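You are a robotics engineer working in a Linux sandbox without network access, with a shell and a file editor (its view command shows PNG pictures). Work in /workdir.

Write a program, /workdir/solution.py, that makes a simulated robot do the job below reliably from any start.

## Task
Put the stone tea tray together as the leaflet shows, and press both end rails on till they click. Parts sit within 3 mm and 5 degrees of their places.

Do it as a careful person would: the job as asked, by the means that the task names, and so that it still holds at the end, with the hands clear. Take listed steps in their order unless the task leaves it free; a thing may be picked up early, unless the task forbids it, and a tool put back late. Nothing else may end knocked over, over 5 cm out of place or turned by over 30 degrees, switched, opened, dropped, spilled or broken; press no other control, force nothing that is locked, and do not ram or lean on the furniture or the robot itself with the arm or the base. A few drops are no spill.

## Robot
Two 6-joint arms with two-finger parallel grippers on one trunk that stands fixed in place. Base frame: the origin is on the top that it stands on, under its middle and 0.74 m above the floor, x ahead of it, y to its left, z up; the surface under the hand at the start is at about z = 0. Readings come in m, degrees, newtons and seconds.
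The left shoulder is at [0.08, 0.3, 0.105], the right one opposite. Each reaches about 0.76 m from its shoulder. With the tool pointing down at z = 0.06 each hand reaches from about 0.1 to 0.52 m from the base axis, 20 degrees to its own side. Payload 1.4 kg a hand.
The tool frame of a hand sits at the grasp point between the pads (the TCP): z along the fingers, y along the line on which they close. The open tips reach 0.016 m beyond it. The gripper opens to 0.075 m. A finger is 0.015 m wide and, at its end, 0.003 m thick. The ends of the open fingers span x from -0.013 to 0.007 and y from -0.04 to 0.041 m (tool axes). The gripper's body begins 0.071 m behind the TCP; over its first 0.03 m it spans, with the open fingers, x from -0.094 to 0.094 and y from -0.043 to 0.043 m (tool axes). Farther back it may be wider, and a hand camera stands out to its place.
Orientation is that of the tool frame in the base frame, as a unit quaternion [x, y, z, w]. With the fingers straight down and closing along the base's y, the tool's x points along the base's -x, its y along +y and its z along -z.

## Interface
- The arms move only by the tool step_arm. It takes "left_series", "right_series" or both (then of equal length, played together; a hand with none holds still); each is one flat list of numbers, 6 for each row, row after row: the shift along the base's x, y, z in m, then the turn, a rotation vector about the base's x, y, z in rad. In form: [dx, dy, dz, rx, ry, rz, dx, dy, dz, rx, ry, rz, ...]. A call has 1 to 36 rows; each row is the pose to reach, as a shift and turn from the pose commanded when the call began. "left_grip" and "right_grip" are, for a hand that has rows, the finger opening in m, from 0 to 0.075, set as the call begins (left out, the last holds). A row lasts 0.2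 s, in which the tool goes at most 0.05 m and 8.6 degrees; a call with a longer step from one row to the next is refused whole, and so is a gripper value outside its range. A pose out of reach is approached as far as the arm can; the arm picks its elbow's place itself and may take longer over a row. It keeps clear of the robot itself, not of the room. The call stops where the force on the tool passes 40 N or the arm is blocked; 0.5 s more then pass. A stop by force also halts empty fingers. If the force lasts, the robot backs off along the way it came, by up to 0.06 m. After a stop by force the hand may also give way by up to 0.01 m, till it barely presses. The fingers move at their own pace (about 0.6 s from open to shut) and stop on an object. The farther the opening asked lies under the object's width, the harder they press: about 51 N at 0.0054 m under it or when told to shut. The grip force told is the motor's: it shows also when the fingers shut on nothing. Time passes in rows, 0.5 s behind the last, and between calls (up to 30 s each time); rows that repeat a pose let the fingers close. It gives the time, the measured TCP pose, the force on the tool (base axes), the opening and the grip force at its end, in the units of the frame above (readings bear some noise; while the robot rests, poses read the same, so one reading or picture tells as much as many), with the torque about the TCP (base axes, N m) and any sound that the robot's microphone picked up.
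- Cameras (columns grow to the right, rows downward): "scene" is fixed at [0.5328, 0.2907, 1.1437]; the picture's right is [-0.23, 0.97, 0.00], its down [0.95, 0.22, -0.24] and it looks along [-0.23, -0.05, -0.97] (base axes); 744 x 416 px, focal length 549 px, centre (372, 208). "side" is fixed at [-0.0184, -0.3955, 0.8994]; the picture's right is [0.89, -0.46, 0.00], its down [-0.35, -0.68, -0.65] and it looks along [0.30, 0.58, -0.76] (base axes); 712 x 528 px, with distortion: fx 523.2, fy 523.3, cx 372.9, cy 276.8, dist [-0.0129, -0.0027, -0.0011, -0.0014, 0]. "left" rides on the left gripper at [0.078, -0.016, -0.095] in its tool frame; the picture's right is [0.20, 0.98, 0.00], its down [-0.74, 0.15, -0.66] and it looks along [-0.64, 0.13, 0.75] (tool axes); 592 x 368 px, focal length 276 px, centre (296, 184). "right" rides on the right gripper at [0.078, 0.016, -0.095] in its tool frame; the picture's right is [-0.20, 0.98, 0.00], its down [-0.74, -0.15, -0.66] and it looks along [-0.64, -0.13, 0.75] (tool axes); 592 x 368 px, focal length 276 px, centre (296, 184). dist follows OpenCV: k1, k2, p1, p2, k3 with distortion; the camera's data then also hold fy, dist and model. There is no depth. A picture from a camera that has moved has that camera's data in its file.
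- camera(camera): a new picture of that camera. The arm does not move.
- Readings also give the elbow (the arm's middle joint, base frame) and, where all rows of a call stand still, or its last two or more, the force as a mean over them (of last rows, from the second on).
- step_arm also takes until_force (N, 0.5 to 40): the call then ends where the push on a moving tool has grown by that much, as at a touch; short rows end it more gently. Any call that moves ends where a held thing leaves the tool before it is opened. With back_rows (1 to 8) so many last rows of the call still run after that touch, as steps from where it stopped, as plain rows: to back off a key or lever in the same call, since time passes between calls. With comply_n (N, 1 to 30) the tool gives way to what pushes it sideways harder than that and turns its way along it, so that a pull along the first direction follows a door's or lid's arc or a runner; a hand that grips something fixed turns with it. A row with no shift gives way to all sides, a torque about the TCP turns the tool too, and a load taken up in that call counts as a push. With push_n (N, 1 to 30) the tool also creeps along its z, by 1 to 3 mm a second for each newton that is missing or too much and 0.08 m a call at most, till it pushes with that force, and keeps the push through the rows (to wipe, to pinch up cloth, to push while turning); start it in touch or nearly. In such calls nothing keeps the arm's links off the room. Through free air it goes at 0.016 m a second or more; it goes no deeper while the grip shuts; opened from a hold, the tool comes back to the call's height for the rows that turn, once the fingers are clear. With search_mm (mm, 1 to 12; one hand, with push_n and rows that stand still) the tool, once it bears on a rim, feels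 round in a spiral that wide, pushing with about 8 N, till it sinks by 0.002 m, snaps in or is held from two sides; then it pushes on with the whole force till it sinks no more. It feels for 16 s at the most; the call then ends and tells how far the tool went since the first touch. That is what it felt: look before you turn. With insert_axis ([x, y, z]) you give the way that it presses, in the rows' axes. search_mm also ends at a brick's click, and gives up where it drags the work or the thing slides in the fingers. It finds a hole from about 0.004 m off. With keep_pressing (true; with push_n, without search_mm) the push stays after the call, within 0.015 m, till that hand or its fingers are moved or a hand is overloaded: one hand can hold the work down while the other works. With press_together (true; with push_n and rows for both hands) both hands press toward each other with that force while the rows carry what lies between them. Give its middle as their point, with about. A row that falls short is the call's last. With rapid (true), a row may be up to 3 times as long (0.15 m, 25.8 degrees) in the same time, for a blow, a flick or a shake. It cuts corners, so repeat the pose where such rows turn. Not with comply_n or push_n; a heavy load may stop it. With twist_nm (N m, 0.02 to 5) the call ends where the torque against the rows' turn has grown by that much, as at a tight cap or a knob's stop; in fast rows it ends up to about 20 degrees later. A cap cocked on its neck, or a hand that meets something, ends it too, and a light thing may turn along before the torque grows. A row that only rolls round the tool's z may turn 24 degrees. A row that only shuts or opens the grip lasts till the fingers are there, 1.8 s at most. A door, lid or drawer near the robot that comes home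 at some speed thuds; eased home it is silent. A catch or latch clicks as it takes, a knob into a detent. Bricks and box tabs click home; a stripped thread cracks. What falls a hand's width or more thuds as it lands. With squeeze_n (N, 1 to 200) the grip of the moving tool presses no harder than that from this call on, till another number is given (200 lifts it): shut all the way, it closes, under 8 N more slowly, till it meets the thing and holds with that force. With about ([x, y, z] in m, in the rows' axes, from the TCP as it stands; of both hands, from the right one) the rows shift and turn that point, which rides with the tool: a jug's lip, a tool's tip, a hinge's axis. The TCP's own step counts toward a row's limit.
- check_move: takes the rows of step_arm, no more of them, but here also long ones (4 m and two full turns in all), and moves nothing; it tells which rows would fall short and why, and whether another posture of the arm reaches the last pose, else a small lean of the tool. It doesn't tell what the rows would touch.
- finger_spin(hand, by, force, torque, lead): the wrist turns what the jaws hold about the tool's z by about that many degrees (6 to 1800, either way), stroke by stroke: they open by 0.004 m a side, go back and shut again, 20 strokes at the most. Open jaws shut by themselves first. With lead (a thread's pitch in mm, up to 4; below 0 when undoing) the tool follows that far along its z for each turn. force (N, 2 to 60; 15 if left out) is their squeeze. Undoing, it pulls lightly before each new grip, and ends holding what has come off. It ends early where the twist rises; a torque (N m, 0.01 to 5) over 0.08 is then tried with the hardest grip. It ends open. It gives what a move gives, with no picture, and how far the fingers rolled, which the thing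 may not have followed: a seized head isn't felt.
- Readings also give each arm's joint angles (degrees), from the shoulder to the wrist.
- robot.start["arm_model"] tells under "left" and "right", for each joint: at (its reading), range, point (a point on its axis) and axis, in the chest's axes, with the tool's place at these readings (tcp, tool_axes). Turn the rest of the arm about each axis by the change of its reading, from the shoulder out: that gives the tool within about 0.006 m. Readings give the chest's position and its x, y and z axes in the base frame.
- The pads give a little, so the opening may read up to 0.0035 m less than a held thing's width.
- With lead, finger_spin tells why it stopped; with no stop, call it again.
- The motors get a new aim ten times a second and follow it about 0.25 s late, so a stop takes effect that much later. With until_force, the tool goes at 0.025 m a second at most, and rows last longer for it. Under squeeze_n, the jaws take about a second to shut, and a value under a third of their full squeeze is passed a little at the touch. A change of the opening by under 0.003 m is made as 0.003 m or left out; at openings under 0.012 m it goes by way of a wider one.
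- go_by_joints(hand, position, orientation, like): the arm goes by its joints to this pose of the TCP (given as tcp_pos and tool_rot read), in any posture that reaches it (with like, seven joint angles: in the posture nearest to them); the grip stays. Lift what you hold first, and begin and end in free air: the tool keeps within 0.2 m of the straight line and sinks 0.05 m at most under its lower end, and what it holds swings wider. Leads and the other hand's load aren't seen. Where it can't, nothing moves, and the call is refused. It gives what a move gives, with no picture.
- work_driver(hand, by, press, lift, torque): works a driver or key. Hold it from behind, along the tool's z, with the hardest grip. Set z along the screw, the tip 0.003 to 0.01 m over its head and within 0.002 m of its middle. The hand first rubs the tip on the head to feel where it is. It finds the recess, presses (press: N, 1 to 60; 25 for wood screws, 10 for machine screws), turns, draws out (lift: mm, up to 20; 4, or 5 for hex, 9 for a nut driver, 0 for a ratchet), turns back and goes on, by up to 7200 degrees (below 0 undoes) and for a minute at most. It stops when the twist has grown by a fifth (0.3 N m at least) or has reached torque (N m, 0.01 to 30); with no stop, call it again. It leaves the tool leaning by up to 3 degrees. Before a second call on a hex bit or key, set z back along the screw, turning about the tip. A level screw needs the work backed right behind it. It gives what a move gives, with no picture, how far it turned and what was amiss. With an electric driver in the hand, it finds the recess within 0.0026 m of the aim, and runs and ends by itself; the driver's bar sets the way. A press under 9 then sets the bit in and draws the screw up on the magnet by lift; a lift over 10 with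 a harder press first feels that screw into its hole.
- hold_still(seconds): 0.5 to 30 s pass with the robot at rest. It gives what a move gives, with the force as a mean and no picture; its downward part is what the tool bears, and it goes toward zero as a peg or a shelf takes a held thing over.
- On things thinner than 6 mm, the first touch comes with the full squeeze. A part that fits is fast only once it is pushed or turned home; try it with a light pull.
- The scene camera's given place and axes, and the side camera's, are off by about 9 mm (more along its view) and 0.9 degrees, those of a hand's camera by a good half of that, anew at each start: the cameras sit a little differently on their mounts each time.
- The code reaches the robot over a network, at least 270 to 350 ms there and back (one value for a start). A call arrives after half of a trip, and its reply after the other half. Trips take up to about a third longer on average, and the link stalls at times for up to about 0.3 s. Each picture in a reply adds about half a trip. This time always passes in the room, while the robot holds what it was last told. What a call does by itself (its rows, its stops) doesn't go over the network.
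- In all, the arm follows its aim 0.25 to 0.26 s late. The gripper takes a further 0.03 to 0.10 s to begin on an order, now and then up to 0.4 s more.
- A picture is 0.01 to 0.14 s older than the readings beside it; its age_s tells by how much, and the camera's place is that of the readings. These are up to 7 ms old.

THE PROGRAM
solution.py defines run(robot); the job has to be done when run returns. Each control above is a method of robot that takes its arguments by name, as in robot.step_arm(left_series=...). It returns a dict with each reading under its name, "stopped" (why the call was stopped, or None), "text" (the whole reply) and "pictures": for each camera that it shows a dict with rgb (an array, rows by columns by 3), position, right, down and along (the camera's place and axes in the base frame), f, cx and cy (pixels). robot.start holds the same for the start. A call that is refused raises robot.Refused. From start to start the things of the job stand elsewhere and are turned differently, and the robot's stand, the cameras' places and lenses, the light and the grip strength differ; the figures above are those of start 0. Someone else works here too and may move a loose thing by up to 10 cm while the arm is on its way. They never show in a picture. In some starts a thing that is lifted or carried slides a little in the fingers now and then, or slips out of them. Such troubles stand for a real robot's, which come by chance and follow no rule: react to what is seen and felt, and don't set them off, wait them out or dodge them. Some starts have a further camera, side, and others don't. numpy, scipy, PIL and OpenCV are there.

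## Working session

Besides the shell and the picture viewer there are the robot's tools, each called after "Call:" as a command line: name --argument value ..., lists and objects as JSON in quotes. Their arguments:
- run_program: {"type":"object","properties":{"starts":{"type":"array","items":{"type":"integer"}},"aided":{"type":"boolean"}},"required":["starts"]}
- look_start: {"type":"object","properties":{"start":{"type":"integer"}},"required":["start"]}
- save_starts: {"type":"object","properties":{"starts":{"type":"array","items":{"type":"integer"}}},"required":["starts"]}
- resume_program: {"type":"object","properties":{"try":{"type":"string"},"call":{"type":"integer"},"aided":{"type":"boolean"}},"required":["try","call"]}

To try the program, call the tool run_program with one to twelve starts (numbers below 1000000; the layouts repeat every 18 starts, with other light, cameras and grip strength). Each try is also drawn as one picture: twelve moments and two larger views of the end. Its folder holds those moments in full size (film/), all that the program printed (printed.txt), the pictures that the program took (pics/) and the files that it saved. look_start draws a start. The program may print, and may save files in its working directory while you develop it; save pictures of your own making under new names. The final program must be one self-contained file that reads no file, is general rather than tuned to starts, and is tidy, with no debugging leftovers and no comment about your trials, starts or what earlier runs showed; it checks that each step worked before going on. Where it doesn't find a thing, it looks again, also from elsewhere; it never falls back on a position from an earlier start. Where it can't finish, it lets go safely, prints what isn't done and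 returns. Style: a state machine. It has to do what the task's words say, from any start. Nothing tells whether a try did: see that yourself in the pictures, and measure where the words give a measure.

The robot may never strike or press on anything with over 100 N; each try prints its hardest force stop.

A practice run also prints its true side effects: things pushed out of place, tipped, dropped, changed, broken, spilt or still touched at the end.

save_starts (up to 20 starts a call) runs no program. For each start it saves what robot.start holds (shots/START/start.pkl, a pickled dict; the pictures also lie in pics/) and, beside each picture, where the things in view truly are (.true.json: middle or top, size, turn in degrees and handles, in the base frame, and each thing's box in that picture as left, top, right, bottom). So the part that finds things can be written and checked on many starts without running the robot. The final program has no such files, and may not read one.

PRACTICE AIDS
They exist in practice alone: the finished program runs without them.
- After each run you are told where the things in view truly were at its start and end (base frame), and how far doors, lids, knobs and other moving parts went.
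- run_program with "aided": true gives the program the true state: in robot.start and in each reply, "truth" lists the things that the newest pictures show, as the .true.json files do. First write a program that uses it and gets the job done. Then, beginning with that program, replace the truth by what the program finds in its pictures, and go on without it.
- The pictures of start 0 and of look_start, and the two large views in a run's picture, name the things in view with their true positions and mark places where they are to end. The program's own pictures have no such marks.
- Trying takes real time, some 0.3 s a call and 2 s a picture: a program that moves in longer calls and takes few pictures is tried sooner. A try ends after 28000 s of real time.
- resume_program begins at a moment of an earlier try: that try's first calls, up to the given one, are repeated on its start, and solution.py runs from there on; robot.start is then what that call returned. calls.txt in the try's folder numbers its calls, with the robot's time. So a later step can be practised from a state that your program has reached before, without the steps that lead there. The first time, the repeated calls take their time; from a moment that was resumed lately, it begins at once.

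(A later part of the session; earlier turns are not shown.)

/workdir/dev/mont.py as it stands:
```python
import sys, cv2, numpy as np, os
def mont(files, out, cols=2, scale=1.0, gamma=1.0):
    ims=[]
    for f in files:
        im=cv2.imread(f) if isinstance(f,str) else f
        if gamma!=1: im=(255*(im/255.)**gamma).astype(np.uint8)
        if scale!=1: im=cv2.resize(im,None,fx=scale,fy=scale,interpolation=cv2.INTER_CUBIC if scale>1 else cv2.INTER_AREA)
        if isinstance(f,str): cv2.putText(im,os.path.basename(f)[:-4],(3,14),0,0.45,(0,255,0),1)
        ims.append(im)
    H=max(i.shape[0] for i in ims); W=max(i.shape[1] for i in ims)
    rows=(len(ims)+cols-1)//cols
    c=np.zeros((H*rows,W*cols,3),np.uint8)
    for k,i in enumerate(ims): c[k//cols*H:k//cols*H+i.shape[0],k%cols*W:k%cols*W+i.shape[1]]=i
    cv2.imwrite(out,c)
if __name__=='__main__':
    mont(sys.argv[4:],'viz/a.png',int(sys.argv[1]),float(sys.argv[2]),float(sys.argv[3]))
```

```bash
cd /workdir && for s in 6 7 8; do echo "=== $s"; dev/sb 020_start$s 7 | head -60; done; dev/show 020_start0 84 90 | head; dev/show 020_start1 112 123
```

```text
=== 6
202 505     pale slat OK q0.73/-/47 q0.70/-/47 [-0.   0.3 -0.3  0.   0.   0. ] true-est [-3.5  1.8 -0.1  0.7]
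203 508       glide [  0.3   0.7 -23.6] miss [-0.7 -0.6  0.3] dq [ 0.1  0.4  4.7 -5.  -0.  -0.2] err [-0.12 -0.11  0.13 -0.17 -0.02 -0.12]
204 508     pale slat OK q0.73/-/49 q0.72/-/50 [-0.  -0.1 -0.1  0.  -0.  -0. ] true-est [-3.5  1.8 -0.1  0.7]
204 508 GRASP
206 512       glide [-0.  0. 25.] miss [ 0.1 -0.3 -1.3] dq [ 0.  -0.5 -4.9  5.3  0.  -0. ] err [-0.03  0.42 -0.45  0.32  0.    0.03]
206 512 ALIGN
207 516    ! step_arm stopped in row 16 (right hand): the held thing left the tool; the commanded pose is now the measured one stopped in row 16 (right hand): the he
207 516 SETBACK the right arm was stopped: stopped in row 16 (right hand): the held thing left the tool; the commanded pose is now the measured one
=== 7
51 125       glide [2.6 0.8 2. ] miss [-1.5 -1.3 -1.8] dq [ 0.  -0.1 -0.3 -0.1  0.5  0. ] err [ 0.    0.14  0.18 -0.07 -0.54 -0.05]
52 127       glide [ 1.5  1.3 -6.2] miss [-1.9 -1.3  4. ] dq [ 0.   0.5  1.  -1.8  0.5  0.1] err [-0.21 -0.52 -0.35  1.   -0.27  0.06]
52 127    height -0.0 force [0.5, -0.8, 3.7]
55 132       glide [-0.  0. 30.] miss [-0.2  0.4 -0.1] dq [ 0.  -2.  -4.7  6.7 -0.  -0. ] err [ 0.06 -0.01 -0.01  0.07 -0.02  0.02]
55 132 INSPECT
57 135     stone tray OK q0.95/0.9/126 [-1.1 -0.4 -0.1 -0.   0.  -0.2] true-est [-3.1 -1.5  1.2 -0.2]
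57 135     drip pan OK q0.96/1.0/71 [ 1.6 -1.7  0.   0.2  0.   0.1] true-est [ 3.8  0.5 -0.2 -0.3]
57 135 SETBACK the drip pan lies 2 mm off its seat
--
59 138     drip pan OK q0.95/0.9/71 [ 0.  -0.2 -0.1  0.   0.  -0. ] true-est [ 3.8  0.6 -0.1 -0.2]
61 142     drip pan OK q0.90/1.0/75 [-0.1  0.   0.5  0.  -0.1 -0.1] true-est [ 3.9  0.7 -0.4 -0.1]
62 145       glide [ -0.6  -0.3 -25.6] miss [-0.7 -0.   0.2] dq [-0.1  1.7  4.  -5.7  0.1  0.3] err [-0.01 -0.01  0.    0.2  -0.08 -0.18]
63 145     drip pan OK q0.86/0.9/70 [-0.5 -0.4 -0.2 -0.1 -0.   0. ] true-est [ 4.1  0.7 -0.4 -0.1]
63 145 GRASP
65 149    ! step_arm stopped in row 6 (left hand): the held thing left the tool; the commanded pose is now the measured one stopped in row 6 (left hand): the held th
65 149       glide [-0.  0. 71.] miss [  1.8  -0.6 -41.6] dq [  0.   -3.4 -12.4  15.8   0.   -0. ] err [-0.02  1.77  7.38 -9.32  0.01  0.23]
65 149 SETBACK the left arm was stopped: stopped in row 6 (left hand): the held thing left the tool; the commanded pose is now the measured one
65 149 RECOVER
68 154       glide [-0.  0. 30.] miss [ 0.2 -0.1  1.8] dq [ 0.  -1.2 -5.5  6.7 -0.  -0. ] err [-0.01 -0.27 -0.1   0.05 -0.    0.02]
68 154 TAKE_STOCK
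72 167     stone tray OK q0.91/0.9/354 [ 0.1 -0.  -0.2  0.  -0.   0. ] true-est [-3.2 -1.4  1.1 -0.2]
72 167    survey leaflet pale(333,0,5|118) pale(343,-62,176|118) pale(271,54,6|118) pale(380,-214,3|118) pale(320,-169,-1|118) bear(371,620,1|116) bear(408,733,124|1
72 167 CHOOSE
72 167 SETBACK no drip pan is in sight
72 167 RECOVER
72 167 TAKE_STOCK
75 179     stone tray OK q0.91/0.9/354 [ 0.  -0.  -0.1  0.  -0.   0. ] true-est [-3.1 -1.3  1.1 -0.2]
75 179    survey leaflet pale(320,-168,-1|118) pale(330,0,5|118) pale(272,54,6|118) pale(380,-214,2|118) pale(343,-60,177|117) bear(371,620,1|116) bear(407,733,124|1
75 179 CHOOSE
75 179 SETBACK no drip pan is in sight
75 179 RECOVER
75 179 TAKE_STOCK
78 190     stone tray OK q0.91/0.8/354 [ 0. -0. -0.  0. -0.  0.] true-est [-3.1 -1.2  1.2 -0.2]
78 190    survey leaflet pale(343,-60,177|118) pale(333,0,5|118) pale(381,-213,3|118) pale(320,-168,-1|118) pale(274,54,7|118) bear(371,620,1|116) bear(408,733,124|1
78 190 CHOOSE
78 190 SETBACK no drip pan is in sight
78 190 RECOVER
78 190 TAKE_STOCK
79 190     stone tray OK q0.91/0.9/354 [ 0. -0. -0.  0.  0. -0.] true-est [-3.1 -1.2  1.2 -0.2]
79 190    survey leaflet pale(331,0,5|118) pale(382,-213,3|118) pale(320,-169,-1|118) pale(276,54,7|118) pale(343,-61,176|117) bear(407,733,124|116) bear(370,619,1|1
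79 190 CHOOSE
79 190 SETBACK no drip pan is in sight
79 190 RECOVER
79 190 TAKE_STOCK
80 190     stone tray OK q0.91/0.9/354 [-0.  0. -0.  0.  0. -0.] true-est [-3.1 -1.1  1.1 -0.2]
80 190    survey leaflet pale(272,54,6|118) pale(335,0,5|118) pale(344,-61,176|118) pale(319,-168,-1|118) pale(380,-213,3|118) bear(370,619,0|116) bear(408,733,124|1
80 190 CHOOSE
80 190 SETBACK no drip pan is in sight
=== 8
134 303     pale slat OK q0.70/0.2/54 q0.80/-/54 [ 9.  -1.8 -0.   0.  -0.   0.3] true-est [ 2.6 -2.  -0.   0.1]
135 306       glide [ 4.8  1.  -2.7] miss [ 24.  -22.2   5.1] dq [ 0.4  4.2 -7.3  4.2  0.2 -0.3] err [ 0.17 -0.07 -1.55 -6.65  0.17 -0.17]
136 306     pale slat OK q0.73/-/41 q0.79/-/40 [-0.4  0.1  0.1  0.   0.  -0.2] true-est [ 2.9 -1.9 -0.   0.3]
137 310       glide [-24.3  22.3  -5. ] miss [ 22.3 -21.4   2.8] dq [ 0.  -0.   1.7  6.6 -0.2  0. ] err [ 0.03 -0.08 -0.96 -6.68 -0.23 -0.04]
138 310     pale slat OK q0.72/0.0/42 q0.77/-/40 [-6.4  0.9 -0.1  0.   0.  -0.1] true-est [ 9.3 -2.9 -0.   0.4]
139 314       glide [-28.7  22.1  -2.9] miss [ 5.2 -3.8 -3.1] dq [-0.5 -3.2  7.2  3.7  0.2  0.4] err [-0.16  0.6  -0.64 -1.16  0.22  0.1 ]
140 314     pale slat OK q0.76/0.6/63 q0.76/0.6/63 [-0.  -0.2 -0.1 -0.   0.  -0. ] true-est [ 9.3 -2.7 -0.   0.4]
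140 314 SETBACK the hand stays 7 mm from its place at the pale slat
--
290 699     stone tray OK q0.94/0.9/261 [ 0.  -0.5  0.1 -0.   0.1  0. ] true-est [ -2.9 -13.2   1.    0.1]
290 699     pale slat OK q0.99/1.0/95 [ 0.7  0.2 -0.1 -0.2 -0.  -0.1] true-est [ -2.6 -13.9  -0.2   0.1]
290 699 CHOOSE
290 699    plan dark slat right cost 4.8 relay lean 16 off 4 roll 6 at [550. -83.]
290 699 APPROACH
295 724     dark slat OK q0.70/1.0/93 q0.69/1.0/93 [-2.5 -1.4 -0.3 -0.   0.1 -0.1] true-est [14.8  1.   0.  -0.2]
297 727     dark slat OK q0.76/0.5/56 q0.78/-/56 [ 8.7  1.1  0.2  0.  -0.  -0.1] true-est [ 6.1  0.   0.  -0.2]
297 727 SETBACK the right arm can't reach there
--
302 744     stone tray OK q0.89/0.8/354 [-0.3  0.   0.1  0.  -0.   0. ] true-est [ -2.7 -13.1   1.    0. ]
302 744    survey leaflet end (148,478,74|92) dark(378,-319,175|86) end (149,98,101|84) dark(548,-82,0|75) rail(202,294,90|115)
302 744 CHOOSE
302 744    plan dark slat right cost 4.8 relay lean 16 off 4 roll 6 at [549. -82.]
302 744 APPROACH
305 758     dark slat OK q0.75/1.0/93 q0.75/1.0/93 [-1.2 -2.5 -0.2 -0.   0.   0.4] true-est [15.1  1.1  0.  -0.3]
307 761     dark slat OK q0.71/0.5/60 q0.72/1.0/61 [ 8.1  0.8  0.2  0.  -0.  -0.1] true-est [ 7.1  0.4  0.  -0.2]
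307 761 SETBACK the right arm can't reach there
--
309 766 TAKE_STOCK
312 778     stone tray OK q0.89/0.8/354 [-0.   0.   0.1  0.  -0.   0. ] true-est [ -2.6 -13.1   1.    0. ]
312 778    survey leaflet end (149,481,74|89) dark(379,-319,175|88) end (150,93,102|82) dark(532,-82,2|68) rail(201,297,90|115)
312 778 CHOOSE
312 778    plan dark slat right cost 2.8 relay lean 16 off 4 roll 0 at [532. -83.]
312 778 APPROACH
315 791     dark slat OK q0.87/0.1/89 q0.95/1.0/84 [16.8 -1.3 -0.1 -0.  -0.  -0.9] true-est [14.1 -0.1  0.  -0.2]
315 791 SETBACK the right arm can't reach there
--
321 810 APPROACH
325 825     dark slat OK q0.96/1.0/89 [ 3.3 -1.1 -0.2 -0.  -0.   0.1] true-est [13.8 -0.1  0.1 -0.2]
327 831     dark slat OK q0.68/-/40 q0.71/-/42 [-0.2  1.2  0.1 -0.  -0.2 -0.1] true-est [14.3 -0.9  0.1 -0. ]
328 834       glide [-0.3  3.1  5.3] miss [-1.4 -1.  -6.6] dq [ 0.4 -1.4  1.5 -1.1 -0.3 -0.5] err [-0.04  0.06  1.23 -0.65  0.02  0.38]
329 834     dark slat OK q0.78/-/52 q0.81/-/52 [ 0.  -1.  -0.1  0.   0.1  0. ] true-est [14.1 -0.5  0.1 -0.1]
330 836       glide [1.5 0.  6.6] miss [0.  0.4 4.1] dq [-0.1 -0.  -1.4  0.8  0.1 -0.3] err [-0.17 -0.01 -0.94  0.67  0.12  0.06]
331 836     dark slat OK q0.67/0.1/58 q0.74/1.0/57 [ 8.6 -0.3  0.2  0.  -0.   0.2] true-est [ 5.5 -0.1  0.  -0.2]
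331 836 SETBACK the right arm can't reach there
--
333 841 TAKE_STOCK
336 853     stone tray OK q0.89/0.8/354 [ 0.  0.  0.  0. -0.  0.] true-est [ -2.4 -13.    0.9   0. ]
336 853    survey leaflet end (148,476,74|90) dark(381,-320,174|84) end (150,95,102|83) dark(536,-82,0|71) rail(202,296,90|114)
336 853 CHOOSE
336 853    plan dark slat right cost 2.8 relay lean 16 off 4 roll 0 at [537. -83.]
336 853 APPROACH
339 866     dark slat OK q0.96/1.0/99 [11.4 -1.6 -0.5 -0.   0.1  0.3] true-est [15.1  0.8  0.1 -0.2]
339 866 SETBACK the right arm can't reach there
85 218     stone tray OK q0.93/0.9/251 [ 0.4 -0.3 -0.1 -0.   0.   0.1] true-est [ 0.1 -4.9  1.2 -0.3]
85 218     bearer OK q0.84/0.9/216 [-0.5  0.2 -0.5  0.1 -0.1 -0.1] true-est [ 4.8  0.2  1.8 -0.2]
85 218 CHOOSE
85 218    plan bearer left cost 0.7  lean 0 off 38 roll 0 at [396. 660.]
85 218 APPROACH
87 224     bearer OK q0.89/0.9/240 q0.89/0.9/240 [-5.  -2.  -0.1 -0.1 -0.  -0.6] true-est [-5.8 -1.3  1.3  0.6]
89 227     bearer OK q0.91/0.8/98 [ 0.6 -0.6 -0.4  0.   0.   0.1] true-est [-6.4 -0.8  1.3  0.5]
90 230       glide [ -9.9 -12.6  -5. ] miss [ 9.7 12.1 -1.8] dq [-0.2  0.6  0.4  3.4  0.2  0.1] err [ 0.18  0.18 -0.24 -3.6  -0.09 -0.13]
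112 254       glide [-0.  0. 25.] miss [-1.2  1.8 -2. ] dq [ 0.  -1.2 -4.   5.1  0.  -0. ] err [ 0.07 -0.09  0.57 -0.15 -0.06 -0.18]
112 254 ALIGN
114 260     pale slat OK q0.90/-/25 [ 0.   0.1 -0.  -0.2 -0.  -0. ] true-est [-2.5 -1.9  2.8 -0.3] TILT 3
114 260     stone tray OK q0.84/1.0/97 [ 0.1 -0.3  0.1 -0.   0.   0.1] true-est [-2.  -1.8  0.9 -0.6]
115 263       glide [  1.3   0.7 -13.1] miss [-0.2 -1.5  2.9] dq [ 0.1  4.  -3.9  3.   0.1  0.2] err [-0.17 -0.08 -0.49  0.49 -0.06 -0.04]
116 263     pale slat OK q0.87/-/25 [ 0. -0. -0.  0.  0. -0.] true-est [-1.7 -1.9  2.2 -0.4]
116 263     stone tray OK q0.91/1.0/95 [-0.3 -0.1 -0.   0.   0.  -0. ] true-est [-1.9 -1.8  0.9 -0.6]
117 266       glide [ 0.3  1.2 -3. ] miss [-0.7 -0.3  1.8] dq [ 0.1  0.1  0.5 -0.4  0.   0.1] err [-0.05 -0.04 -0.34  0.43  0.06 -0.16]
118 266     pale slat OK q0.89/-/25 [ 0. -0.  0. -0.  0. -0.] true-est [-2.9 -2.4  2.3 -0.4]
118 266     stone tray OK q0.91/1.0/95 [ 0.  -0.  -0.1  0.  -0.  -0. ] true-est [-1.9 -1.8  0.9 -0.6]
118 266 INSERT
119 268       stroke (8, 18, -4) h 10.2 
120 270       stroke (8, 17, 3) h 12.0 
121 272       stroke (8, 9, 3) h 7.7 
122 277       stroke (0, 2, 0) h 4.5 
123 279       glide [-1.4 -0.6 -8.5] miss [1.2 0.5 7.1] dq [-0.3  0.6  0.8 -0.6  0.6 -0.3] err [ 0.28 -0.57 -0.52  0.4  -0.58  0.26]
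123 279    height 3.1 force [-1.3, 0.7, 0.5]
```

```bash
cd /workdir && python3 dev/replay.py 020_start0 25,87,89,91,93,95 >/dev/null
```

```text
(no output)
```

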